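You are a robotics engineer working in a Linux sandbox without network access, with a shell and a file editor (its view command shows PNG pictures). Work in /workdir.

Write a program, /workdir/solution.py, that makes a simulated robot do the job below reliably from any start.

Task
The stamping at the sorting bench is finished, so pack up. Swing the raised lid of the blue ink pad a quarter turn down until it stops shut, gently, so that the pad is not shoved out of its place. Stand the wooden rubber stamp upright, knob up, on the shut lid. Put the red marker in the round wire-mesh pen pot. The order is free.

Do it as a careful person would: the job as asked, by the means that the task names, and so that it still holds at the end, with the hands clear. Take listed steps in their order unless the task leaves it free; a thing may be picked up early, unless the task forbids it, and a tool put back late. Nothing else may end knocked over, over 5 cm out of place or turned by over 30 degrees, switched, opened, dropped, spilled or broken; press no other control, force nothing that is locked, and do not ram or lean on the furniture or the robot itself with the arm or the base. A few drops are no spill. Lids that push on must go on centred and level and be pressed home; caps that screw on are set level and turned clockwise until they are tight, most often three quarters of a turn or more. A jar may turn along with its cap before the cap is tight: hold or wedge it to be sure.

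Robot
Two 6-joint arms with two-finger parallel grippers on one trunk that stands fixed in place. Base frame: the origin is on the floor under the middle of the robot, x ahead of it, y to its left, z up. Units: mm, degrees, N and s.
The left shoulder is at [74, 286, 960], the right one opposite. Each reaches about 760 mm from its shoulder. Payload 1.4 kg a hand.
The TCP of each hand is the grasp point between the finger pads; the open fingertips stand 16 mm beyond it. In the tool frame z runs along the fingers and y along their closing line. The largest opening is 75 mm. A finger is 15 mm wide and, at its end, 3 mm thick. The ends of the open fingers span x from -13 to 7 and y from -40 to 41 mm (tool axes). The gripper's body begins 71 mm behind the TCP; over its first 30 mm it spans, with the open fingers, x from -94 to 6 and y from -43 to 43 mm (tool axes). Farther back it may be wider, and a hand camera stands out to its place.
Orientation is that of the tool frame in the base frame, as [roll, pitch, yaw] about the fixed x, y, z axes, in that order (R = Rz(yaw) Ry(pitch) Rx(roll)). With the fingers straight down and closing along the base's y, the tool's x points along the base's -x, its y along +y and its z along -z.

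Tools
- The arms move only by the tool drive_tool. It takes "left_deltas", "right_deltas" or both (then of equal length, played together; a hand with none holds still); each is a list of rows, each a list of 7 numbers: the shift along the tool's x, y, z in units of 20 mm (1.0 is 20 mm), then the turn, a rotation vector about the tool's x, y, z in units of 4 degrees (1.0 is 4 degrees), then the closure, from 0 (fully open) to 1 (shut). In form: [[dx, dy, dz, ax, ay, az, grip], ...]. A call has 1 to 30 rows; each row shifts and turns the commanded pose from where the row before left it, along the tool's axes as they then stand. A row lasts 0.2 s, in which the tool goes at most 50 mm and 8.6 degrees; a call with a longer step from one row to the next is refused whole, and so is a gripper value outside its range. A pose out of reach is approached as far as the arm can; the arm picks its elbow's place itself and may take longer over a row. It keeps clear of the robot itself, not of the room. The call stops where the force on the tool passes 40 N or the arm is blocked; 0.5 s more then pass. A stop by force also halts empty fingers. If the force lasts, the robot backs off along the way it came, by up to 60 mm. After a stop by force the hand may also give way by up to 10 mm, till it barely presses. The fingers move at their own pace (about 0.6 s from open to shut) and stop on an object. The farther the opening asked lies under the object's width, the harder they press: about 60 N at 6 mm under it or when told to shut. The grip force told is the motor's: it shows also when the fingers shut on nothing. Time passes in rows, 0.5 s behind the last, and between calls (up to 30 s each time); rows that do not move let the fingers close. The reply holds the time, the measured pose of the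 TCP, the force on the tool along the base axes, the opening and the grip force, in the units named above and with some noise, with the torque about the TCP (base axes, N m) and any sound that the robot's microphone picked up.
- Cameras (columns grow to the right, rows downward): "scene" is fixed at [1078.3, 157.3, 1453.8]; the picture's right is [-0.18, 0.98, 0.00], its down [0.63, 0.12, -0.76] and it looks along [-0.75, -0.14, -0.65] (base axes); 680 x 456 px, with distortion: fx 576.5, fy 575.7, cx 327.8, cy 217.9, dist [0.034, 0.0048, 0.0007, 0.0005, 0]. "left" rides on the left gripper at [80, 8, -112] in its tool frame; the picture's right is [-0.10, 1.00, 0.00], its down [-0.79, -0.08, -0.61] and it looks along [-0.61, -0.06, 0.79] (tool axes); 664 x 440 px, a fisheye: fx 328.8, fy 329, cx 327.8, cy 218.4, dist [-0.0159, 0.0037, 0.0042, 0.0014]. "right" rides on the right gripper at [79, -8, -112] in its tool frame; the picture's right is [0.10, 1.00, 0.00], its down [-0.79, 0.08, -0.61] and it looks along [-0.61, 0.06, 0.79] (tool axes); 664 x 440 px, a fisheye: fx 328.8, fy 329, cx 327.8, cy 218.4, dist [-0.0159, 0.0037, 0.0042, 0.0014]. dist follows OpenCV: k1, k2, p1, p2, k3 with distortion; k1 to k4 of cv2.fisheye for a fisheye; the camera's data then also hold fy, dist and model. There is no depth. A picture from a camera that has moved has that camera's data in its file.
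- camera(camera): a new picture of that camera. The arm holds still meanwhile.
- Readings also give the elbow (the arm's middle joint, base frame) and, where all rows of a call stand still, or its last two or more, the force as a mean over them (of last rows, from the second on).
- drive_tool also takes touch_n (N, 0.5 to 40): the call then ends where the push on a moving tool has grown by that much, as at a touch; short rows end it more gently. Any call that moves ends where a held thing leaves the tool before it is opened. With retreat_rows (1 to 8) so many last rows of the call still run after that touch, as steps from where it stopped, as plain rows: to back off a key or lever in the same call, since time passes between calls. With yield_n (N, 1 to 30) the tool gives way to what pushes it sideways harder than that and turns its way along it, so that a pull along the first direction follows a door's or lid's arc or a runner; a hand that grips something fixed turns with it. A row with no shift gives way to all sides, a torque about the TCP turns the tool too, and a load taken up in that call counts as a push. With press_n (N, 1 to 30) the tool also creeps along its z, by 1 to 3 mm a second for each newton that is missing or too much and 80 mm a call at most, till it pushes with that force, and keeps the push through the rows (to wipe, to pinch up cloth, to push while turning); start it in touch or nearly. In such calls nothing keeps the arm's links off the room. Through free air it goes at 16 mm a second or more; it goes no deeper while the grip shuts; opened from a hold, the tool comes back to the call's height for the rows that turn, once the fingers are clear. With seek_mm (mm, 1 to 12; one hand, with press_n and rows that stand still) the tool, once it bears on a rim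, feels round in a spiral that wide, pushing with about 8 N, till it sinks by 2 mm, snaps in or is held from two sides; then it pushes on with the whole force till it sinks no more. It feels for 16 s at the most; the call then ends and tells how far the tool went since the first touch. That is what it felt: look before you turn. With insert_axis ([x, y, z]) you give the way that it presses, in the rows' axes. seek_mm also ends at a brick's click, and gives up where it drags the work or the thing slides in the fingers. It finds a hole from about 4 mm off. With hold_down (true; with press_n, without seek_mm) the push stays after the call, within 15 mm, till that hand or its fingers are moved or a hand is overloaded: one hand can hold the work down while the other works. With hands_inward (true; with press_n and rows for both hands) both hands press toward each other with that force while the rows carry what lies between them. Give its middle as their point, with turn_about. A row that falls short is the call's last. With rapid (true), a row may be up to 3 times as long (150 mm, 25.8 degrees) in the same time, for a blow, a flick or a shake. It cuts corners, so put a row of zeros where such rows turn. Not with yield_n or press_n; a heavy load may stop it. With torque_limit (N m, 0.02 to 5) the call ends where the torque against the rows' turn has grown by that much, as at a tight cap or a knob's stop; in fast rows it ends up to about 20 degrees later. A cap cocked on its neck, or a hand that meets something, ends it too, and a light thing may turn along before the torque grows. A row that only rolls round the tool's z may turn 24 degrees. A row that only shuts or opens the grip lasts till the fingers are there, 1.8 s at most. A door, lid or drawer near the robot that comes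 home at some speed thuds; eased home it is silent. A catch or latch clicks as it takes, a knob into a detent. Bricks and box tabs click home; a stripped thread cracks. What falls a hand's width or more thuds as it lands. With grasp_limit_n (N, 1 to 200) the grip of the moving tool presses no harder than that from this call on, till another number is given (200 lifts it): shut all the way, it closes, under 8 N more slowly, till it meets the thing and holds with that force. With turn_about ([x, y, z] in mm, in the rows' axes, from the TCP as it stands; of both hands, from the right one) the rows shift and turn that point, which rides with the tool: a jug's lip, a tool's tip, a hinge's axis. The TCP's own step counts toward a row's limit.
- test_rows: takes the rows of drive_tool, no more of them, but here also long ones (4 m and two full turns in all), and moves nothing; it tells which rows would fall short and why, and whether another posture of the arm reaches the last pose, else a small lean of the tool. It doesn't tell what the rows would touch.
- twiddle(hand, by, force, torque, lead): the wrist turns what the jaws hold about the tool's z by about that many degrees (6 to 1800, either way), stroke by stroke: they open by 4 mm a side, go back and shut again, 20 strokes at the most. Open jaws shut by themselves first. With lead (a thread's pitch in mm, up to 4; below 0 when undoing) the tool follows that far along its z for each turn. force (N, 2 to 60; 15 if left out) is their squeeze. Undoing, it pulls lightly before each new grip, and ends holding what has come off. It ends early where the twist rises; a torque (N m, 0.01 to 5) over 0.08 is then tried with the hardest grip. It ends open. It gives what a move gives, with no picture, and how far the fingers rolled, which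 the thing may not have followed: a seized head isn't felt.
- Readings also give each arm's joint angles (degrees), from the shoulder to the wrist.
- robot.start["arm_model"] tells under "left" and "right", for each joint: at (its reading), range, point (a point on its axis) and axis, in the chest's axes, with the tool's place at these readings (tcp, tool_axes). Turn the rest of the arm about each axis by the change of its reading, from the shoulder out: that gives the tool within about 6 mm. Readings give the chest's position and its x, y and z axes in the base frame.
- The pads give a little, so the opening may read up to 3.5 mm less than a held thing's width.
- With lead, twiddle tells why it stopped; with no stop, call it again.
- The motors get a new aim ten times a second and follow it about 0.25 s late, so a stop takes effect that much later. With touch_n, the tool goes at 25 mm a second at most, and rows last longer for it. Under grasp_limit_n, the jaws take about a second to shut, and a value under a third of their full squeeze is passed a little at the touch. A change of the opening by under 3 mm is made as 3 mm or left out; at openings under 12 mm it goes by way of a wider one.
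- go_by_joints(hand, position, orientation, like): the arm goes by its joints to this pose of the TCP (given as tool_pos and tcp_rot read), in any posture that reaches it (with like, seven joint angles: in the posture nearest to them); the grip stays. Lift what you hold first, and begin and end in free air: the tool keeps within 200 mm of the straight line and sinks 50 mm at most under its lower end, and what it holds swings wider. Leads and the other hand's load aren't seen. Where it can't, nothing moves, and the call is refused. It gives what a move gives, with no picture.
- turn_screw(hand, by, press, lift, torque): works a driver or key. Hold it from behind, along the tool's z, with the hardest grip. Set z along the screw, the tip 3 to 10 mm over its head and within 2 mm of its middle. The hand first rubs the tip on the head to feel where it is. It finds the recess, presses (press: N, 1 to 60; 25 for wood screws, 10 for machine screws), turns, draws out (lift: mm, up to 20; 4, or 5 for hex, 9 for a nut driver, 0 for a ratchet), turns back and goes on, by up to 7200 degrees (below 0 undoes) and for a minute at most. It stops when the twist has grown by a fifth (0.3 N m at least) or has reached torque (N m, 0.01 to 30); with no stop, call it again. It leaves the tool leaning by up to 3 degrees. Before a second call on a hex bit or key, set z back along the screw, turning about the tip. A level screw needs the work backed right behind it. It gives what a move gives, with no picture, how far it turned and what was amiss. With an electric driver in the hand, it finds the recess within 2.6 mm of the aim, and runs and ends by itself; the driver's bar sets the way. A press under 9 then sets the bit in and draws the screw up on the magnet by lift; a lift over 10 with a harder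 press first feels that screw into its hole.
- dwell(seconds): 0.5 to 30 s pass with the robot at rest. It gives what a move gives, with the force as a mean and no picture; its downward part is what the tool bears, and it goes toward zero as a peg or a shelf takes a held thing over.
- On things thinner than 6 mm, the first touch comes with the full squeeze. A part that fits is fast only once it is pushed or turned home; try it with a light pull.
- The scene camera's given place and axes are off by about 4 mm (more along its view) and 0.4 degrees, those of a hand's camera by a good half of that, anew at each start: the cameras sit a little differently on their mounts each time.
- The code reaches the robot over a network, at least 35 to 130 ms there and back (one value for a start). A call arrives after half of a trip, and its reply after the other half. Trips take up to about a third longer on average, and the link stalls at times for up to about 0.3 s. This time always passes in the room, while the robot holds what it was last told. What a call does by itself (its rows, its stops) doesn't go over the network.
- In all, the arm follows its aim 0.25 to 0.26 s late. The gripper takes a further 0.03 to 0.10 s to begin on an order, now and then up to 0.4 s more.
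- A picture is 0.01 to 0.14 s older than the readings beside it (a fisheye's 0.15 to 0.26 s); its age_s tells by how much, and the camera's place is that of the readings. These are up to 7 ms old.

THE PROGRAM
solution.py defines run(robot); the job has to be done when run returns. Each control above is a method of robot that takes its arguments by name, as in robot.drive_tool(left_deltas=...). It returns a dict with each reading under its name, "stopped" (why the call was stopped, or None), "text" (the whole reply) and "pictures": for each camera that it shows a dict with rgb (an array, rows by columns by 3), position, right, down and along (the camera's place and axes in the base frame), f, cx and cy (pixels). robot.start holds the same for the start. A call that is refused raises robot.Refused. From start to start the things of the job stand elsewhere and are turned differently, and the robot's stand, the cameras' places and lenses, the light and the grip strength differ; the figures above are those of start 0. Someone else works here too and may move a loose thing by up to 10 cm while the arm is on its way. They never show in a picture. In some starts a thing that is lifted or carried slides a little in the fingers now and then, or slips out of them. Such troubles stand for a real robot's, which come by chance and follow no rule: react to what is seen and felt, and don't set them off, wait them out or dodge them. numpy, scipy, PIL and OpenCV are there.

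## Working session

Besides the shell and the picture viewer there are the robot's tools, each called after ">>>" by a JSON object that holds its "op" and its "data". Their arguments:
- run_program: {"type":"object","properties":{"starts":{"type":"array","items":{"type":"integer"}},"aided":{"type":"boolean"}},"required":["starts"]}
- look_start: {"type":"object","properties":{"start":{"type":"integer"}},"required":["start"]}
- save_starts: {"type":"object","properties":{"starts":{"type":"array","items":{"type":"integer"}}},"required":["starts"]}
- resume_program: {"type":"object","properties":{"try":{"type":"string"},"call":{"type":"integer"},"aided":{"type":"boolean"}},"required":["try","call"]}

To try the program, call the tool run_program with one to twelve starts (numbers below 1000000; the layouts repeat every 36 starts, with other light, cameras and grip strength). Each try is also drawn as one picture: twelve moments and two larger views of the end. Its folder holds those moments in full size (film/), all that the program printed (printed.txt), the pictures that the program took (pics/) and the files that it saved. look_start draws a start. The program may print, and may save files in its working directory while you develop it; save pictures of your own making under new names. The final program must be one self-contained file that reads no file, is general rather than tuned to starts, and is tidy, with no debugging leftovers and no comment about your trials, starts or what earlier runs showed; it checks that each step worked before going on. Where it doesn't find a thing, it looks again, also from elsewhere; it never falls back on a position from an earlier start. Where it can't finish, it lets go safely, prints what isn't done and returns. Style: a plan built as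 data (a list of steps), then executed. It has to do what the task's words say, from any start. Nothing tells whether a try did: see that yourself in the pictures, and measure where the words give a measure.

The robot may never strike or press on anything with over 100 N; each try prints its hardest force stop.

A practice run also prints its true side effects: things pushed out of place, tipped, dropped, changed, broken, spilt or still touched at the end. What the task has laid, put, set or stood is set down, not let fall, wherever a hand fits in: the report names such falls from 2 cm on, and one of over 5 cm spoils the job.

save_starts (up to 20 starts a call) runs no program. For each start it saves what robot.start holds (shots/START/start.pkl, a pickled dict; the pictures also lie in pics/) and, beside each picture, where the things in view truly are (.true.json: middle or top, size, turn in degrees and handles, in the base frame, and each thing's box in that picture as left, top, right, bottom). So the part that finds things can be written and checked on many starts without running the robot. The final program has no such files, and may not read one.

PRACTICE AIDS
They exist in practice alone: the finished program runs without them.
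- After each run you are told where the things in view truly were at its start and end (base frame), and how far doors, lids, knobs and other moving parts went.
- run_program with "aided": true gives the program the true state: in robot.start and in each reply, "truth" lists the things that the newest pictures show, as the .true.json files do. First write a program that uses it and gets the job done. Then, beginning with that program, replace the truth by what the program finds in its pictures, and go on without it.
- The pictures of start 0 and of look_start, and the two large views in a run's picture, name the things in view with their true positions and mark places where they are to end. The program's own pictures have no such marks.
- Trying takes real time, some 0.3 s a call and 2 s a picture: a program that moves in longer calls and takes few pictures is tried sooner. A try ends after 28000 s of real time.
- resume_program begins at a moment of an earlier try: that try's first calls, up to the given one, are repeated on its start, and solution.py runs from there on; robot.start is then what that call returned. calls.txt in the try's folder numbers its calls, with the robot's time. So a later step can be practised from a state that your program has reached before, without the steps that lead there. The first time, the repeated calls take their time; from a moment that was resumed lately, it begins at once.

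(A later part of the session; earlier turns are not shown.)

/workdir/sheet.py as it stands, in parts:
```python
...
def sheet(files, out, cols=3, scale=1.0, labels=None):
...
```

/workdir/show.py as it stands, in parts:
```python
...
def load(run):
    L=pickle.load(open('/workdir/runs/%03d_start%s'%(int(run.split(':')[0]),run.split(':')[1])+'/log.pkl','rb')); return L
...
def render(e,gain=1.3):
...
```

>>> {"op": "run_program", "data": {"starts": [1,2,3,4,5,6,7,8], "aided": true}}

```text
start 1: the program ran to its end; ended at 202 s after 127 calls; force stops 0; side effects: none; picture: runs/009_start1/film.png
truly, at the start (base frame, mm): ink pad lid middle [550.0, -60.0, 764.0], turned to 85.0 degrees (shut 0.0, open 180.0); rubber stamp middle [424.0, -219.0, 759.0], turned -111.0 degrees; ink pad middle [544.0, -98.0, 726.0], turned -9.0 degrees; red marker middle [565.0, 5.0, 727.0], turned -90.0 degrees; pen pot middle [436.0, 238.0, 769.0], turned 91.0 degrees
truly, at the end (base frame, mm): ink pad lid middle [544.0, -98.0, 733.0], turned to -0.0 degrees (shut 0.0, open 180.0); rubber stamp middle [556.0, -81.0, 775.0], turned -32.0 degrees; ink pad middle [544.0, -98.0, 726.0], turned -9.0 degrees; red marker middle [437.0, 256.0, 803.0], turned -106.0 degrees; pen pot middle [436.0, 238.0, 769.0], turned 91.0 degrees; marker cap middle [443.0, 221.0, 746.0], turned -106.0 degrees
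truly, parts that move: ink pad lid turns from 0 (shut) to 180 (open) degrees: 85 at the start, -0 to 85 on the way, -0 at the end
  #5 right nk pad85.0 0.58 0.55 0.55 0.50 at [545, -91, 736] tilt [3.7, 4.0] err [1, 7, 8] 2 1.0s
  #7 right nk pad85.0 0.64 0.64 0.56 0.51 at [544, -90, 741] tilt [3.2, 4.7] err [0, 8, 13] 2 1.2s
  #29 right nk pad0.0 0.57 0.56 0.47 0.46 at [533, -91, 726] tilt [-3.3, 5.2] err [-11, 7, -2] 2 0.4s
  #32 left marker 0.77 0.77 0.76 0.73 at [572, -16, 737] tilt [-0.7, 4.1] err [-1, -21, 10] 3 0.2s
  #34 left marker 0.69 0.39 0.35 at [572, -11, 735] tilt [3.4, 4.9] err [0, -16, 8] 3 0.2s
  #38 left marker 0.64 0.36 0.35 at [576, -7, 735] tilt [3.0, 5.2] err [3, -12, 8] 3 0.1s
  #58 left en pot 0.57 0.57 0.57 0.57 at [437, 247, 723] tilt [0.8, 0.1] err [1, 9, 1] -96 0.1s
  #87 right  stamp 0.82 0.82 0.82 0.70 at [428, -217, 744] tilt [4.3, 3.0] err [4, 2, 4] -175 0.2s
  #89 right  stamp 0.78 0.78 0.77 at [428, -215, 743] tilt [5.2, 1.0] err [4, 4, 3] -177 0.1s
  #92 right  stamp 0.82 0.71 0.55 at [430, -218, 747] tilt [3.6, 3.5] err [6, 1, 7] -176 0.2s
  #102 right nk pad0.0 0.67 0.67 0.62 0.48 at [548, -84, 733] tilt [2.2, 4.6] err [4, 14, 5] 3 0.5s

start 2: the program ran to its end; ended at 89 s after 53 calls; force stops 0; side effects: marker is still touched; picture: runs/009_start2/film.png
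truly, at the start (base frame, mm): ink pad lid middle [618.0, -80.0, 764.0], turned to 85.0 degrees (shut 0.0, open 180.0); rubber stamp middle [430.0, -339.0, 759.0], turned -74.0 degrees; ink pad middle [601.0, -45.0, 726.0], turned -154.0 degrees; red marker middle [565.0, 55.0, 727.0], turned -90.0 degrees; pen pot middle [436.0, 207.0, 769.0], turned -167.0 degrees
truly, at the end (base frame, mm): ink pad lid middle [634.0, -111.0, 723.0], turned to 180.0 degrees (shut 0.0, open 180.0); rubber stamp middle [430.0, -339.0, 759.0], turned -74.0 degrees; ink pad middle [603.0, -45.0, 726.0], turned -154.0 degrees; red marker middle [302.0, 182.0, 923.0], turned -82.0 degrees; pen pot middle [436.0, 207.0, 769.0], turned -167.0 degrees; marker cap middle [308.0, 180.0, 856.0], turned -82.0 degrees
truly, parts that move: ink pad lid turns from 0 (shut) to 180 (open) degrees: 85 at the start, 85 to 180 on the way, 180 at the end
  #5 right nk pad85.0 0.59 0.58 0.57 0.52 at [605, -43, 729] tilt [-1.4, 0.4] err [4, 2, 1] -2 0.9s
  #7 right nk pad85.0 0.45 0.43 0.41 0.39 at [601, -58, 728] tilt [-5.8, 0.4] err [0, -13, 0] 178 1.0s
  #29 right nk pad0.0 0.55 0.54 0.40 0.32 at [639, -114, 718] tilt [-4.2, -1.2] err [36, -69, -10] 179 0.5s
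  #32 left marker 0.74 0.74 0.74 0.59 at [567, 69, 727] tilt [4.7, -1.9] err [-6, 14, 0] 2 0.3s
  #34 left marker 0.75 0.58 0.39 at [569, 62, 723] tilt [2.1, -1.6] err [-4, 7, -4] 2 0.2s
  #36 left marker 0.68 0.56 0.32 at [567, 58, 723] tilt [1.3, -1.9] err [-6, 3, -4] 2 0.2s
  #53 left en pot  0.0s
Traceback (most recent call last):
  File "solution.py", line 1070, in run
    try: _run(_Spy(robot))
         ~~~~^^^^^^^^^^^^^
  File "solution.py", line 1003, in run
    job.carry(MARKER_TO_POT)
    ~~~~~~~~~^^^^^^^^^^^^^^^
  File "solution.py", line 980, in carry
    self.inspect(arm, errand.target, entry)
    ~~~~~~~~~~~~^^^^^^^^^^^^^^^^^^^^^^^^^^^
  File "solution.py", line 903, in inspect
    return self.look(arm, name, 130)
           ~~~~~~~~~^^^^^^^^^^^^^^^^
  File "solution.py", line 895, in look
    raise Setback(f"the {name} is not where it was")
<run_path>.Setback: the pen pot is not where it was

start 3: the program ran to its end; ended at 174 s after 116 calls; force stops 0; side effects: none; picture: runs/009_start3/film.png
truly, at the start (base frame, mm): ink pad lid middle [422.0, -2.0, 764.0], turned to 85.0 degrees (shut 0.0, open 180.0); rubber stamp middle [354.0, -43.0, 759.0], turned -63.0 degrees; ink pad middle [459.0, -14.0, 726.0], turned 72.0 degrees; red marker middle [465.0, 105.0, 727.0], turned -90.0 degrees; pen pot middle [518.0, 249.0, 769.0], turned 79.0 degrees; marker cap middle [532.0, 105.0, 727.0], turned -90.0 degrees
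truly, at the end (base frame, mm): ink pad lid middle [498.0, -51.0, 733.0], turned to -0.0 degrees (shut 0.0, open 180.0); rubber stamp middle [498.0, -54.0, 775.0], turned -81.0 degrees; ink pad middle [498.0, -51.0, 726.0], turned 70.0 degrees; red marker middle [513.0, 243.0, 814.0], turned -66.0 degrees; pen pot middle [518.0, 249.0, 769.0], turned 79.0 degrees
truly, parts that move: ink pad lid turns from 0 (shut) to 180 (open) degrees: 85 at the start, -0 to 85 on the way, -0 at the end
  #6 left nk pad85.0 0.75 0.75 0.74 0.71 at [457, -13, 730] tilt [-1.9, -0.0] err [-2, 1, 2] -1 1.0s
  #8 left nk pad85.0 0.66 0.66 0.66 0.66 at [457, -11, 729] tilt [-1.9, 0.1] err [-2, 3, 1] -1 1.1s
  #31 left nk pad0.0 0.48 0.45 0.45 0.37 at [495, -54, 726] tilt [-2.1, 0.2] err [-3, -3, -2] -1 0.6s
  #33 left marker 0.75 0.74 0.74 0.37 at [469, 106, 729] tilt [0.6, -0.7] err [-4, 1, 2] -1 0.2s
  #35 left marker 0.71 0.70 0.69 at [468, 105, 727] tilt [0.2, -0.5] err [-5, 0, 0] -1 0.1s
  #38 left marker 0.66 0.66 0.63 at [467, 102, 727] tilt [0.4, -0.5] err [-6, -3, 0] -1 0.2s
  #57 left en pot 0.40 0.39 0.38 0.38 at [515, 243, 720] tilt [-0.3, -0.6] err [-3, -6, -2] -64 0.2s
  #80 right  stamp 0.82 0.81 0.81 0.80 at [351, -35, 739] tilt [1.3, 0.9] err [-3, 8, -1] 179 0.2s
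  #82 right  stamp 0.87 0.87 0.85 at [350, -37, 740] tilt [0.9, 0.7] err [-4, 6, 0] 179 0.1s
  #85 right  stamp 0.82 0.82 0.81 at [352, -40, 740] tilt [0.4, 0.4] err [-2, 3, 0] 179 0.1s
  #92 right nk pad0.0 0.67 0.67 0.66 0.65 at [500, -52, 728] tilt [-0.6, -0.3] err [2, -1, 0] -1 0.4s

start 4: the program ran to its end; ended at 161 s after 116 calls; force stops 0; side effects: none; picture: runs/009_start4/film.png
truly, at the start (base frame, mm): ink pad lid middle [414.0, -189.0, 764.0], turned to 85.0 degrees (shut 0.0, open 180.0); rubber stamp middle [333.0, -266.0, 759.0], turned 80.0 degrees; ink pad middle [433.0, -155.0, 726.0], turned 150.0 degrees; red marker middle [465.0, 55.0, 727.0], turned -90.0 degrees; pen pot middle [484.0, 246.0, 769.0], turned -96.0 degrees; marker cap middle [531.0, 55.0, 727.0], turned -90.0 degrees
truly, at the end (base frame, mm): ink pad lid middle [433.0, -155.0, 733.0], turned to -0.0 degrees (shut 0.0, open 180.0); rubber stamp middle [433.0, -154.0, 775.0], turned 90.0 degrees; ink pad middle [433.0, -155.0, 726.0], turned 151.0 degrees; red marker middle [478.0, 243.0, 814.0], turned -67.0 degrees; pen pot middle [484.0, 246.0, 769.0], turned -96.0 degrees
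truly, parts that move: ink pad lid turns from 0 (shut) to 180 (open) degrees: 85 at the start, -0 to 85 on the way, -0 at the end
  #4 right nk pad85.0 0.68 0.68 0.67 0.54 at [434, -153, 726] tilt [-0.4, 2.9] err [1, 2, -2] 1 0.9s
  #6 right nk pad85.0 0.69 0.69 0.68 0.47 at [436, -154, 725] tilt [-0.9, 2.7] err [3, 1, -3] 1 1.3s
  #25 right nk pad0.0 0.69 0.69 0.69 0.48 at [436, -153, 728] tilt [-0.3, 2.4] err [3, 2, 0] 0 0.4s
  #28 left marker 0.75 0.75 0.52 0.49 at [471, 54, 728] tilt [0.2, -1.2] err [-2, -1, 1] -2 0.2s
  #30 left marker 0.70 0.66 0.59 at [473, 58, 725] tilt [1.6, -1.0] err [0, 3, -2] -1 0.1s
  #33 left marker 0.66 0.64 0.62 at [473, 58, 724] tilt [1.0, -1.2] err [0, 3, -3] -1 0.1s
  #52 left en pot 0.41 0.40 0.40 0.40 at [481, 247, 722] tilt [1.8, 0.6] err [-3, 1, 0] 92 0.2s
  #76 right  stamp 0.83 0.82 0.82 0.41 at [337, -263, 739] tilt [1.0, 2.2] err [4, 3, -1] 1 0.2s
  #78 right  stamp 0.81 0.81 0.60 at [334, -260, 740] tilt [0.3, 2.9] err [1, 6, 0] 2 0.2s
  #80 right  stamp 0.82 0.81 0.80 at [332, -259, 738] tilt [1.3, 3.0] err [-1, 7, -2] 2 0.1s
  #92 right nk pad0.0 0.66 0.65 0.53 0.52 at [432, -145, 726] tilt [-1.6, 2.2] err [-1, 10, -2] 1 0.4s

start 5: the program ran to its end; ended at 86 s after 58 calls; force stops 0; side effects: none; picture: runs/009_start5/film.png
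truly, at the start (base frame, mm): ink pad lid middle [490.0, -53.0, 764.0], turned to 85.0 degrees (shut 0.0, open 180.0); rubber stamp middle [374.0, -112.0, 759.0], turned 70.0 degrees; ink pad middle [527.0, -40.0, 726.0], turned 109.0 degrees; red marker middle [515.0, 55.0, 727.0], turned -90.0 degrees; pen pot middle [574.0, 161.0, 769.0], turned 133.0 degrees; marker cap middle [581.0, 55.0, 727.0], turned -90.0 degrees
truly, at the end (base frame, mm): ink pad lid middle [527.0, -40.0, 733.0], turned to -0.0 degrees (shut 0.0, open 180.0); rubber stamp middle [374.0, -112.0, 759.0], turned 70.0 degrees; ink pad middle [527.0, -40.0, 726.0], turned 109.0 degrees; red marker middle [507.0, 58.0, 727.0], turned -90.0 degrees; pen pot middle [574.0, 161.0, 769.0], turned 133.0 degrees; marker cap middle [574.0, 58.0, 727.0], turned -90.0 degrees; oblong clear tub middle [749.0, -9.0, 754.0], turned -92.0 degrees; peach lid middle [742.0, 278.0, 732.0], turned -90.0 degrees; cut-out transfer middle [773.0, -261.0, 725.0], its own corners [[746.0, -236.0, 724.0], [747.0, -285.0, 726.0], [799.0, -267.0, 724.0], [799.0, -254.0, 724.0]], 100% lying open; oblong transfer offcut middle [750.0, -277.0, 725.0], its own corners [[735.0, -252.0, 724.0], [737.0, -304.0, 724.0], [765.0, -303.0, 724.0], [763.0, -251.0, 724.0]], 100% lying open
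truly, parts that move: ink pad lid turns from 0 (shut) to 180 (open) degrees: 85 at the start, -0 to 85 on the way, -0 at the end
  #6 right nk pad85.0 0.64 0.64 0.64 0.64 at [527, -42, 723] tilt [-0.0, -1.8] err [0, -2, -5] 1 1.0s
  #8 right nk pad85.0 0.66 0.66 0.66 0.65 at [527, -42, 724] tilt [-0.3, -1.5] err [0, -2, -4] 1 1.3s
  #31 right nk pad0.0 0.53 0.49 0.39 0.38 at [516, -49, 735] tilt [3.3, 8.9] err [-11, -9, 7] -2 0.5s
  #35 left marker 0.74 0.74 0.73 0.46 at [519, 51, 734] tilt [-0.3, -1.2] err [-3, -4, 7] 0 0.2s
  #37 left marker 0.71 0.70 0.69 at [520, 53, 731] tilt [0.3, -0.6] err [-3, -2, 4] 1 0.2s
  #42 left marker 0.54 0.53 0.52 at [522, 55, 728] tilt [6.0, 0.2] err [-1, 0, 1] 1 0.2s
Traceback (most recent call last):
  File "solution.py", line 1070, in run
    try: _run(_Spy(robot))
         ~~~~^^^^^^^^^^^^^
  File "solution.py", line 1003, in run
    job.carry(MARKER_TO_POT)
    ~~~~~~~~~^^^^^^^^^^^^^^^
  File "solution.py", line 978, in carry
    arm = self.pick(errand)
  File "solution.py", line 973, in pick
    arm.line(arm.pose.shifted(55 * Z), 10)
    ~~~~~~~~^^^^^^^^^^^^^^^^^^^^^^^^^^^^^^
  File "solution.py", line 626, in line
    self.follow(Pose.stack([self.aim, self.aim_for(target)]), speed, opening)
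    ~~~~~~~~~~~^^^^^^^^^^^^^^^^^^^^^^^^^^^^^^^^^^^^^^^^^^^^^^^^^^^^^^^^^^^^^^
  File "solution.py", line 619, in follow
    self.drive(aims, opening)
    ~~~~~~~~~~^^^^^^^^^^^^^^^
  File "solution.py", line 607, in drive
    raise Setback(f"the {self.side} arm stopped short ({reply['stopped']})")
<run_path>.Setback: the left arm stopped short (stopped in row 8 (left hand): the held thing left the tool; the commanded pose is now the measured one)

start 6: the program ran to its end; ended at 169 s after 116 calls; force stops 0; side effects: none; picture: runs/009_start6/film.png
truly, at the start (base frame, mm): ink pad lid middle [494.0, -106.0, 764.0], turned to 85.0 degrees (shut 0.0, open 180.0); rubber stamp middle [410.0, -252.0, 759.0], turned 90.0 degrees; ink pad middle [462.0, -84.0, 726.0], turned -125.0 degrees; red marker middle [465.0, 55.0, 727.0], turned -90.0 degrees; pen pot middle [459.0, 165.0, 769.0], turned -129.0 degrees; marker cap middle [531.0, 55.0, 727.0], turned -90.0 degrees
truly, at the end (base frame, mm): ink pad lid middle [462.0, -84.0, 733.0], turned to -0.0 degrees (shut 0.0, open 180.0); rubber stamp middle [467.0, -83.0, 775.0], turned 83.0 degrees; ink pad middle [462.0, -84.0, 726.0], turned -125.0 degrees; red marker middle [450.0, 166.0, 814.0], turned -80.0 degrees; pen pot middle [459.0, 165.0, 769.0], turned -129.0 degrees
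truly, parts that move: ink pad lid turns from 0 (shut) to 180 (open) degrees: 85 at the start, -0 to 85 on the way, -0 at the end; large catalogue cover turns from 0 (shut) to 178 (open) degrees: -0 at the start, -0 to -0 on the way, -0 at the end
  #5 right nk pad85.0 0.70 0.68 0.66 0.50 at [468, -88, 724] tilt [-1.2, -2.5] err [6, -4, -4] 0 0.9s
  #7 right nk pad85.0 0.69 0.68 0.67 0.48 at [469, -89, 725] tilt [-0.8, -2.5] err [7, -5, -3] -0 1.3s
  #27 right nk pad0.0 0.62 0.61 0.45 0.41 at [465, -86, 724] tilt [0.1, -1.2] err [3, -2, -4] 180 0.4s
  #30 left marker 0.69 0.69 0.63 0.37 at [472, 47, 730] tilt [4.1, 3.1] err [-1, -8, 3] -2 0.2s
  #32 left marker 0.56 0.35 0.33 at [471, 47, 735] tilt [4.5, 2.6] err [-2, -8, 8] -2 0.2s
  #34 left marker 0.50 0.33 0.32 at [471, 46, 733] tilt [2.0, 3.4] err [-1, -9, 6] -1 0.2s
  #50 left en pot 0.42 0.42 0.41 0.41 at [447, 170, 721] tilt [-0.1, 3.6] err [-12, 5, -1] 131 0.1s
  #75 right  stamp 0.83 0.82 0.82 0.82 at [411, -245, 736] tilt [1.0, -0.6] err [1, 7, -4] 0 0.1s
  #77 right  stamp 0.81 0.80 0.80 at [411, -246, 735] tilt [1.0, -0.6] err [1, 6, -5] 0 0.1s
  #79 right  stamp 0.81 0.81 0.77 at [411, -247, 735] tilt [0.7, -0.9] err [1, 5, -5] 0 0.2s
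  #92 right nk pad0.0 0.56 0.56 0.53 0.50 at [465, -80, 720] tilt [-1.2, -1.4] err [3, 4, -8] -180 0.5s

start 7: the program ran to its end; ended at 178 s after 120 calls; force stops 0; side effects: none; picture: runs/009_start7/film.png
truly, at the start (base frame, mm): ink pad lid middle [457.0, -124.0, 764.0], turned to 85.0 degrees (shut 0.0, open 180.0); rubber stamp middle [328.0, -165.0, 759.0], turned 150.0 degrees; ink pad middle [418.0, -126.0, 726.0], turned -87.0 degrees; red marker middle [465.0, 5.0, 727.0], turned -90.0 degrees; pen pot middle [500.0, 90.0, 769.0], turned 180.0 degrees; marker cap middle [531.0, 5.0, 727.0], turned -90.0 degrees
truly, at the end (base frame, mm): ink pad lid middle [418.0, -126.0, 733.0], turned to -0.0 degrees (shut 0.0, open 180.0); rubber stamp middle [425.0, -127.0, 775.0], turned 109.0 degrees; ink pad middle [418.0, -126.0, 726.0], turned -87.0 degrees; red marker middle [499.0, 90.0, 814.0], turned -79.0 degrees; pen pot middle [500.0, 90.0, 769.0], turned 180.0 degrees
truly, parts that move: ink pad lid turns from 0 (shut) to 180 (open) degrees: 85 at the start, -0 to 85 on the way, -0 at the end
  #5 right nk pad85.0 0.67 0.66 0.66 0.65 at [421, -129, 725] tilt [2.9, -0.4] err [3, -3, -3] 2 1.1s
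  #7 right nk pad85.0 0.68 0.68 0.68 0.57 at [427, -128, 726] tilt [2.9, -0.8] err [9, -2, -2] 2 1.2s
  #26 right nk pad0.0 0.75 0.75 0.57 0.55 at [426, -128, 725] tilt [4.1, -1.4] err [8, -2, -3] -178 0.5s
  #29 left marker 0.65 0.65 0.64 0.43 at [473, 26, 727] tilt [3.3, -1.1] err [0, 21, 0] -0 0.2s
  #31 left marker 0.59 0.46 0.28 at [470, 21, 725] tilt [3.6, -1.3] err [-3, 16, -2] 0 0.1s
  #33 left marker 0.42 0.41 0.40 at [470, 14, 724] tilt [-0.8, -1.6] err [-3, 9, -3] -0 0.1s
  #49 left en pot 0.37 0.35 0.13 0.11 at [497, 90, 720] tilt [-0.6, -2.4] err [-3, 0, -2] 178 0.1s
  #77 right  stamp 0.83 0.83 0.83 0.83 at [332, -160, 741] tilt [3.0, 1.4] err [4, 5, 1] 1 0.2s
  #79 right  stamp 0.73 0.71 0.58 at [336, -163, 741] tilt [3.0, 2.3] err [8, 2, 1] 0 0.1s
  #82 right  stamp 0.83 0.82 0.57 at [333, -161, 740] tilt [2.7, 1.1] err [5, 4, 0] 1 0.2s
  #93 right nk pad0.0 0.54 0.46 0.41 0.40 at [428, -122, 727] tilt [2.6, 1.6] err [10, 4, -1] -178 0.5s

start 8: the program ran to its end; ended at 183 s after 122 calls; force stops 0; side effects: none; picture: runs/009_start8/film.png
truly, at the start (base frame, mm): ink pad lid middle [542.0, -171.0, 764.0], turned to 85.0 degrees (shut 0.0, open 180.0); rubber stamp middle [346.0, -276.0, 759.0], turned -171.0 degrees; ink pad middle [528.0, -207.0, 726.0], turned -21.0 degrees; red marker middle [515.0, 55.0, 727.0], turned -90.0 degrees; pen pot middle [380.0, 176.0, 769.0], turned -64.0 degrees; marker cap middle [581.0, 55.0, 727.0], turned -90.0 degrees
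truly, at the end (base frame, mm): ink pad lid middle [528.0, -207.0, 733.0], turned to -0.0 degrees (shut 0.0, open 180.0); rubber stamp middle [532.0, -203.0, 775.0], turned -172.0 degrees; ink pad middle [528.0, -207.0, 726.0], turned -21.0 degrees; red marker middle [386.0, 177.0, 814.0], turned -83.0 degrees; pen pot middle [380.0, 176.0, 769.0], turned -64.0 degrees
truly, parts that move: ink pad lid turns from 0 (shut) to 180 (open) degrees: 85 at the start, -0 to 85 on the way, -0 at the end; large catalogue cover turns from 0 (shut) to 178 (open) degrees: -0 at the start, -0 to -0 on the way, -0 at the end
  #5 right nk pad85.0 0.63 0.63 0.63 0.62 at [529, -203, 726] tilt [1.4, -2.0] err [1, 4, -2] 3 1.1s
  #7 right nk pad85.0 0.60 0.60 0.59 0.45 at [529, -208, 727] tilt [0.1, -2.0] err [1, -1, -1] 2 1.4s
  #31 right nk pad0.0 0.51 0.44 0.39 0.37 at [530, -208, 725] tilt [0.4, -2.6] err [2, -1, -3] -178 0.6s
  #34 left marker 0.72 0.72 0.71 0.40 at [522, 56, 727] tilt [2.4, -1.7] err [-1, 1, 0] -2 0.2s
  #36 left marker 0.70 0.61 0.39 at [522, 56, 727] tilt [4.0, -1.4] err [0, 1, 0] -2 0.2s
  #41 left marker 0.68 0.63 0.32 at [523, 53, 724] tilt [2.3, -1.1] err [0, -2, -3] -2 0.2s
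  #58 left en pot 0.47 0.46 0.46 0.45 at [392, 182, 726] tilt [2.2, -0.7] err [12, 6, 4] 70 0.1s
  #83 right  stamp 0.84 0.84 0.83 0.82 at [349, -274, 738] tilt [0.7, -3.9] err [3, 2, -2] -178 0.2s
  #85 right  stamp 0.63 0.62 0.41 at [345, -275, 737] tilt [-0.4, -1.3] err [-1, 1, -3] -178 0.2s
  #88 right  stamp 0.77 0.74 0.51 at [347, -275, 737] tilt [0.7, -3.2] err [1, 1, -3] 3 0.2s
  #97 right nk pad0.0 0.66 0.66 0.66 0.44 at [533, -204, 725] tilt [1.7, -2.4] err [5, 3, -3] -178 0.5s
```

```bash
cd /workdir && python show.py 9:3 moves 1 32 | cut -c1-150; python - <<'E'
from show import *
L=load('9:3')
for e in L['views'][:5]: print(e['n'],[(t['name'],t['centre'],t.get('now')) for t in e['truth'] if 'pad' in t['name']])
E
cat runs/009_start3/calls.txt | head -12 | cut -c1-200; ls runs/009_start3/film
```

```text
1 4.0 l 17 run/park/travel [235.4, 505.9, 1018.7] lag [1.9, -1.0, -1.3] 0.7 F [2, 1, 2] w 75.0  
2 7.7 r 15 run/park/travel [230.9, -503.0, 1018.2] lag [-2.5, 3.7, -1.8] 0.7 F [0, 2, -1] w 75.0  
4 15.2 l 30 shut_lid/inspect/travel [379.8, 84.7, 902.1] lag [-0.9, 2.8, 1.8] 0.7 F [-7, 5, -2] w 75.0  
5 17.1 l 6 shut_lid/inspect/travel [401.6, 24.0, 886.5] lag [0.1, 2.8, 3.2] 0.7 F [-8, 6, -2] w 75.0  
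7 20.1 l 3 shut_lid/inspect/travel [410.4, 33.6, 847.6] lag [0.1, -0.2, -2.7] 0.5 F [5, -4, -1] w 75.0  
9 23.3 l 2 run/shut_lid/travel [390.0, 15.8, 840.8] lag [-0.7, 0.5, -3.6] 0.6 F [4, -3, 0] w 0.0  
10 25.0 l 5 shut_lid/settle/line [392.6, 13.6, 804.1] lag [1.2, -1.3, 6.0] 0.8 F [1, -1, 2] w 0.0  
11 25.8 l 1 shut_lid/settle/line [391.1, 17.2, 792.2] lag [1.6, 0.6, 3.8] 0.6 F [-5, 3, 3] w 0.0  
12 32.1 l 28 run/run/shut_lid [465.0, -11.4, 765.3] lag [-1.9, 0.2, 5.4] 0.3 F [-5, 2, 1] w 0.0  {'heard': 'thud'}
13 33.1 l 2 lower/settle/line [467.7, -8.1, 770.0] lag [-3.8, 3.4, -7.6] 1.2 F [-2, 0, -2] w 0.0  
14 34.1 l 2 lower/settle/line [470.7, -11.2, 781.1] lag [-2.7, 3.5, -9.4] 1.1 F [1, -1, -2] w 0.0  
15 35.4 l 3 shut_lid/lower/line [475.1, -16.0, 780.1] lag [2.7, -1.2, 5.8] 0.8 F [-3, 3, 2] w 0.0  
16 36.2 l 1 shut_lid/lower/line [472.3, -14.6, 776.0] lag [1.4, -1.3, 4.7] 0.5 F [3, -1, 2] w 0.0  
17 37.1 l 1 shut_lid/lower/line [470.2, -11.9, 770.8] lag [0.7, -0.1, 2.5] 0.3 F [1, -1, 0] w 0.0  
18 37.9 l 1 shut_lid/lower/line [470.9, -12.3, 770.5] lag [1.7, -0.8, 5.2] 0.6 F [2, -2, 0] w 0.0  
19 38.8 l 1 shut_lid/lower/line [471.2, -12.6, 769.0] lag [2.6, -1.6, 6.7] 0.7 F [0, 0, 1] w 0.0  
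20 39.6 l 1 shut_lid/lower/line [470.3, -12.0, 766.2] lag [2.5, -1.6, 6.9] 0.9 F [0, 0, 1] w 0.0  
21 40.5 l 1 shut_lid/lower/line [469.9, -11.5, 764.0] lag [2.5, -1.5, 7.7] 0.9 F [0, -1, 2] w 0.0  
22 41.3 l 1 shut_lid/lower/line [468.8, -11.7, 760.5] lag [1.5, -1.8, 7.2] 0.8 F [-5, 3, 2] w 0.0  
23 42.2 l 1 shut_lid/lower/line [468.6, -10.4, 756.4] lag [0.9, -0.7, 6.1] 0.5 F [-1, 1, 1] w 0.0  
24 43.0 l 1 shut_lid/lower/line [468.3, -10.3, 752.7] lag [0.6, -0.6, 5.4] 0.4 F [-2, 2, 2] w 0.0  
25 43.9 l 1 shut_lid/lower/line [469.6, -10.4, 751.3] lag [1.9, -0.7, 7.0] 0.6 F [-2, 1, 1] w 0.0  
26 44.7 l 1 shut_lid/lower/line [470.2, -10.9, 751.0] lag [2.5, -1.2, 9.7] 0.8 F [-5, 3, 4] w 0.0  
27 45.5 l 1 shut_lid/lower/line [471.1, -11.5, 750.9] lag [3.4, -1.8, 12.6] 1.0 F [1, -1, 2] w 0.0  
28 46.6 l 2 shut_lid/lower/line [470.5, -11.3, 751.2] lag [2.8, -1.6, 3.7] 0.9 F [0, -1, 0] w 0.0  
29 48.4 l 6 run/shut_lid/line [465.1, -6.5, 797.0] lag [-2.6, 3.2, -10.5] 1.2 F [0, 0, -3] w 0.0  
30 49.7 l 2 shut_lid/inspect/travel [507.2, 12.2, 824.5] lag [2.1, -1.3, 7.5] 0.6 F [3, -3, 1] w 74.5  
32 56.7 l 23 pick/inspect/travel [386.1, 96.9, 833.8] lag [-0.9, -0.1, -3.6] 0.9 F [-1, 2, -1] w 74.5  
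3 [('ink pad lid', [422.0, -2.0, 764.0], 85.0), ('ink pad', [459.0, -14.0, 726.0], None)]
6 [('ink pad lid', [422.0, -2.0, 764.0], 85.0), ('ink pad', [459.0, -14.0, 726.0], None)]
8 [('ink pad lid', [422.0, -2.0, 764.0], 85.0), ('ink pad', [459.0, -14.0, 726.0], None)]
31 [('ink pad lid', [498.0, -51.0, 733.0], -0.0), ('ink pad', [498.0, -51.0, 726.0], None)]
33 [('ink pad lid', [498.0, -51.0, 733.0], -0.0), ('ink pad', [498.0, -51.0, 726.0], None)]
1 4.0 s drive_tool
2 7.7 s drive_tool
3 7.8 s camera
4 15.2 s drive_tool
5 17.1 s drive_tool
6 17.2 s camera
7 20.1 s drive_tool
8 20.2 s camera
9 23.3 s drive_tool
10 25.0 s drive_tool
11 25.8 s drive_tool
12 32.1 s drive_tool
00_0s.png
01_15s.png
02_32s.png
03_48s.png
04_68s.png
05_79s.png
06_95s.png
07_105s.png
08_125s.png
09_147s.png
10_158s.png
11_174s.png
```

View /workdir/runs/009_start3/film.png

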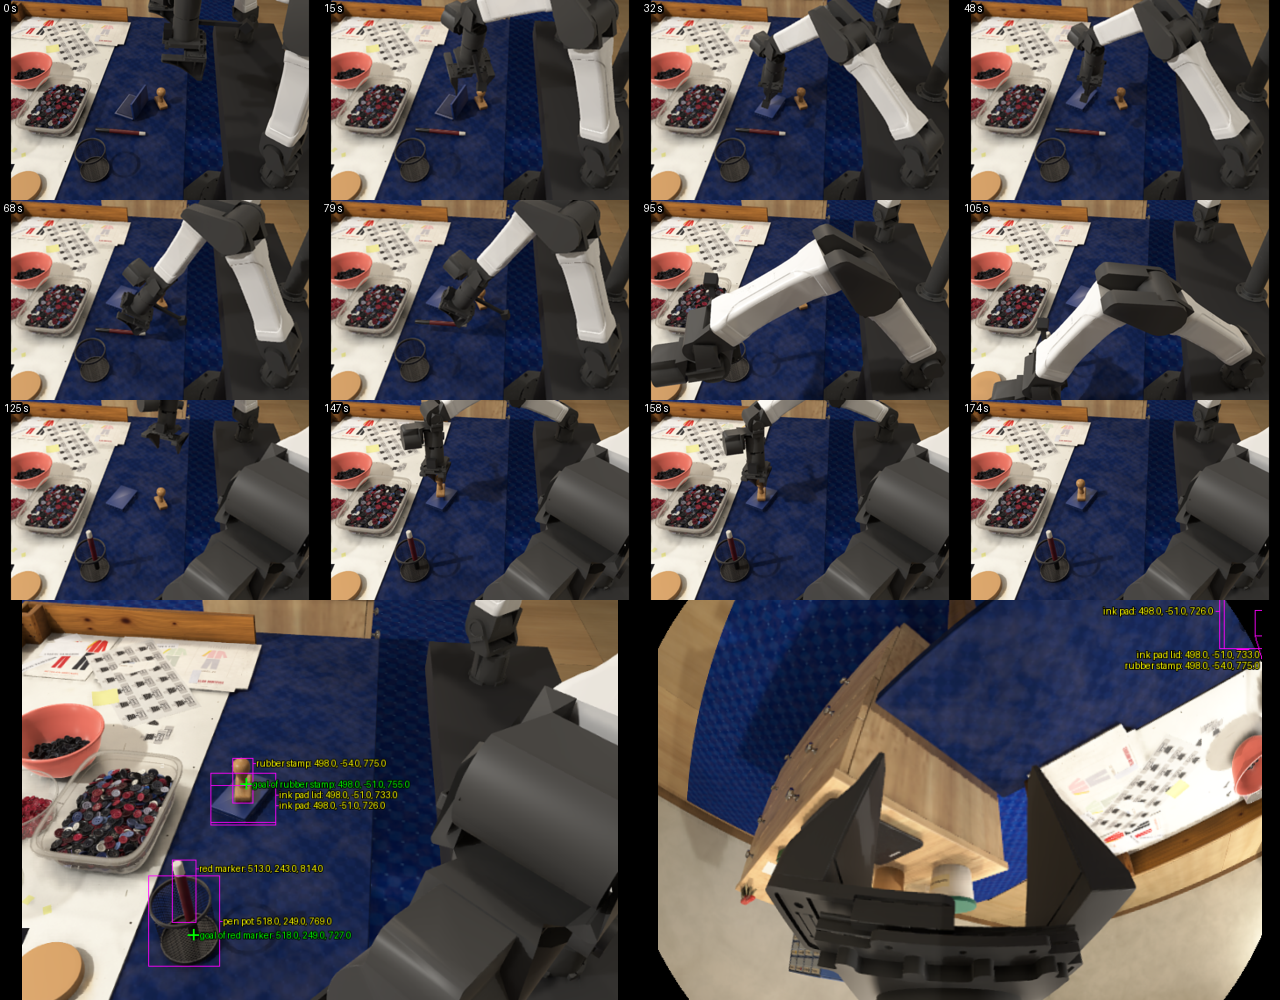

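```bash
cd /workdir && python - <<'E'
from show import *
F=[cv2.imread(f'runs/009_start3/film/{f}.png') for f in ('01_15s','02_32s','03_48s','04_68s')]
print(F[0].shape)
h,w=F[0].shape[:2]
sheet([np.clip(f[int(h*.25):int(h*.75),int(w*.25):int(w*.65)]*1.5,0,255).astype(np.uint8) for f in F],'v/s.png',cols=4,scale=1.2,labels=['15','32','48','68'])
E
python show.py 9:5 moves 43 60 | cut -c1-200
```

```text
(400, 640, 3)
43 70.5 l 2 lower/settle/line [467.4, 57.9, 761.5] lag [-1.8, 1.5, -6.3] 1.1 F [6, -6, -3] w 44.0  
44 71.3 l 1 lower/settle/line [467.0, 54.1, 769.1] lag [-2.7, 1.1, -5.7] 1.2 F [5, -4, -2] w 44.0  
45 72.7 l 4 pick/lower/line [472.3, 50.3, 762.2] lag [1.8, -3.1, 6.0] 0.6 F [-1, 0, 4] w 44.0  
46 73.5 l 1 pick/lower/line [469.7, 52.2, 759.0] lag [0.7, -2.7, 5.8] 0.5 F [0, -1, 2] w 44.0  
47 74.2 l 1 pick/lower/line [468.0, 54.3, 755.7] lag [-0.1, -1.7, 5.5] 0.5 F [0, 0, 2] w 44.0  
48 75.0 l 1 pick/lower/line [468.0, 54.0, 753.1] lag [0.0, -2.1, 5.9] 0.5 F [-1, 0, 3] w 44.0  
49 75.8 l 1 pick/lower/line [468.4, 54.7, 749.9] lag [0.5, -1.7, 5.7] 0.4 F [0, -1, 3] w 44.0  
50 76.6 l 1 pick/lower/line [468.2, 54.7, 747.1] lag [0.6, -1.6, 5.9] 0.4 F [0, 0, 2] w 44.0  
51 77.4 l 1 pick/lower/line [468.7, 54.8, 745.1] lag [1.3, -1.4, 6.9] 0.5 F [0, 0, 2] w 44.0  
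52 78.2 l 1 pick/lower/line [468.6, 54.5, 741.9] lag [1.6, -1.5, 6.7] 0.4 F [0, 0, 3] w 44.0  
53 79.0 l 1 pick/lower/line [468.6, 54.9, 739.7] lag [1.6, -1.1, 7.5] 0.5 F [0, -1, 4] w 44.0  
54 79.8 l 1 pick/lower/line [468.3, 54.4, 739.4] lag [1.3, -1.6, 10.2] 0.4 F [-3, 1, 6] w 44.0  
55 80.5 l 1 pick/lower/line [468.6, 54.9, 739.2] lag [1.6, -1.1, 13.0] 0.5 F [-5, 3, 7] w 44.0  
56 81.5 l 2 pick/lower/line [468.8, 55.1, 739.7] lag [1.8, -0.9, 6.0] 0.5 F [-3, 1, 3] w 44.0  
57 83.9 l 7 carry/pick/grip [468.9, 55.2, 739.6] lag [1.9, -0.8, 5.9] 0.4 F [-2, 1, 2] w 12.7  
58 86.4 l 8 carry/pick/line [463.6, 58.0, 776.7] lag [-3.4, 2.0, -12.0] 0.8 F [0, -1, 0] w 0.0 stopped in row 8 (left hand): the held thing left the tool; the commanded pose is now the measured one {'
```

View /workdir/v/s.png

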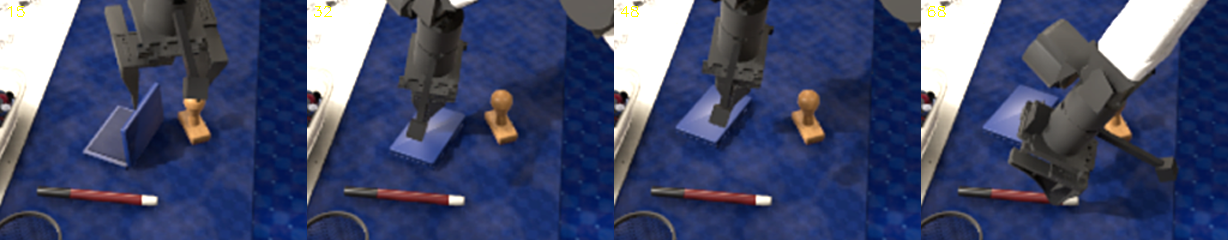

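```bash
cd /workdir && python - <<'E'
from show import *
out=[];lab=[]
for run,ns in [('9:1',[29,92,100,102,106,107,119]),('9:2',[5,7,53])]:
    L=load(run); print([e['n'] for e in L['views']])
    for e in L['views']:
        if e['n'] in ns or (run=='9:1' and e['n']>102 and e['cam']!='scene' and len(out)<6): out.append(render(e)); lab.append(f"{run} {e['n']}")
sheet(out,'v/s.png',cols=3,scale=0.75,labels=lab)
E
```

```text
[3, 5, 7, 29, 32, 34, 38, 55, 58, 61, 62, 77, 78, 81, 83, 87, 89, 92, 100, 102, 106, 107, 118, 119, 122, 124, 127]
[3, 5, 7, 29, 32, 34, 36, 50, 53]
```

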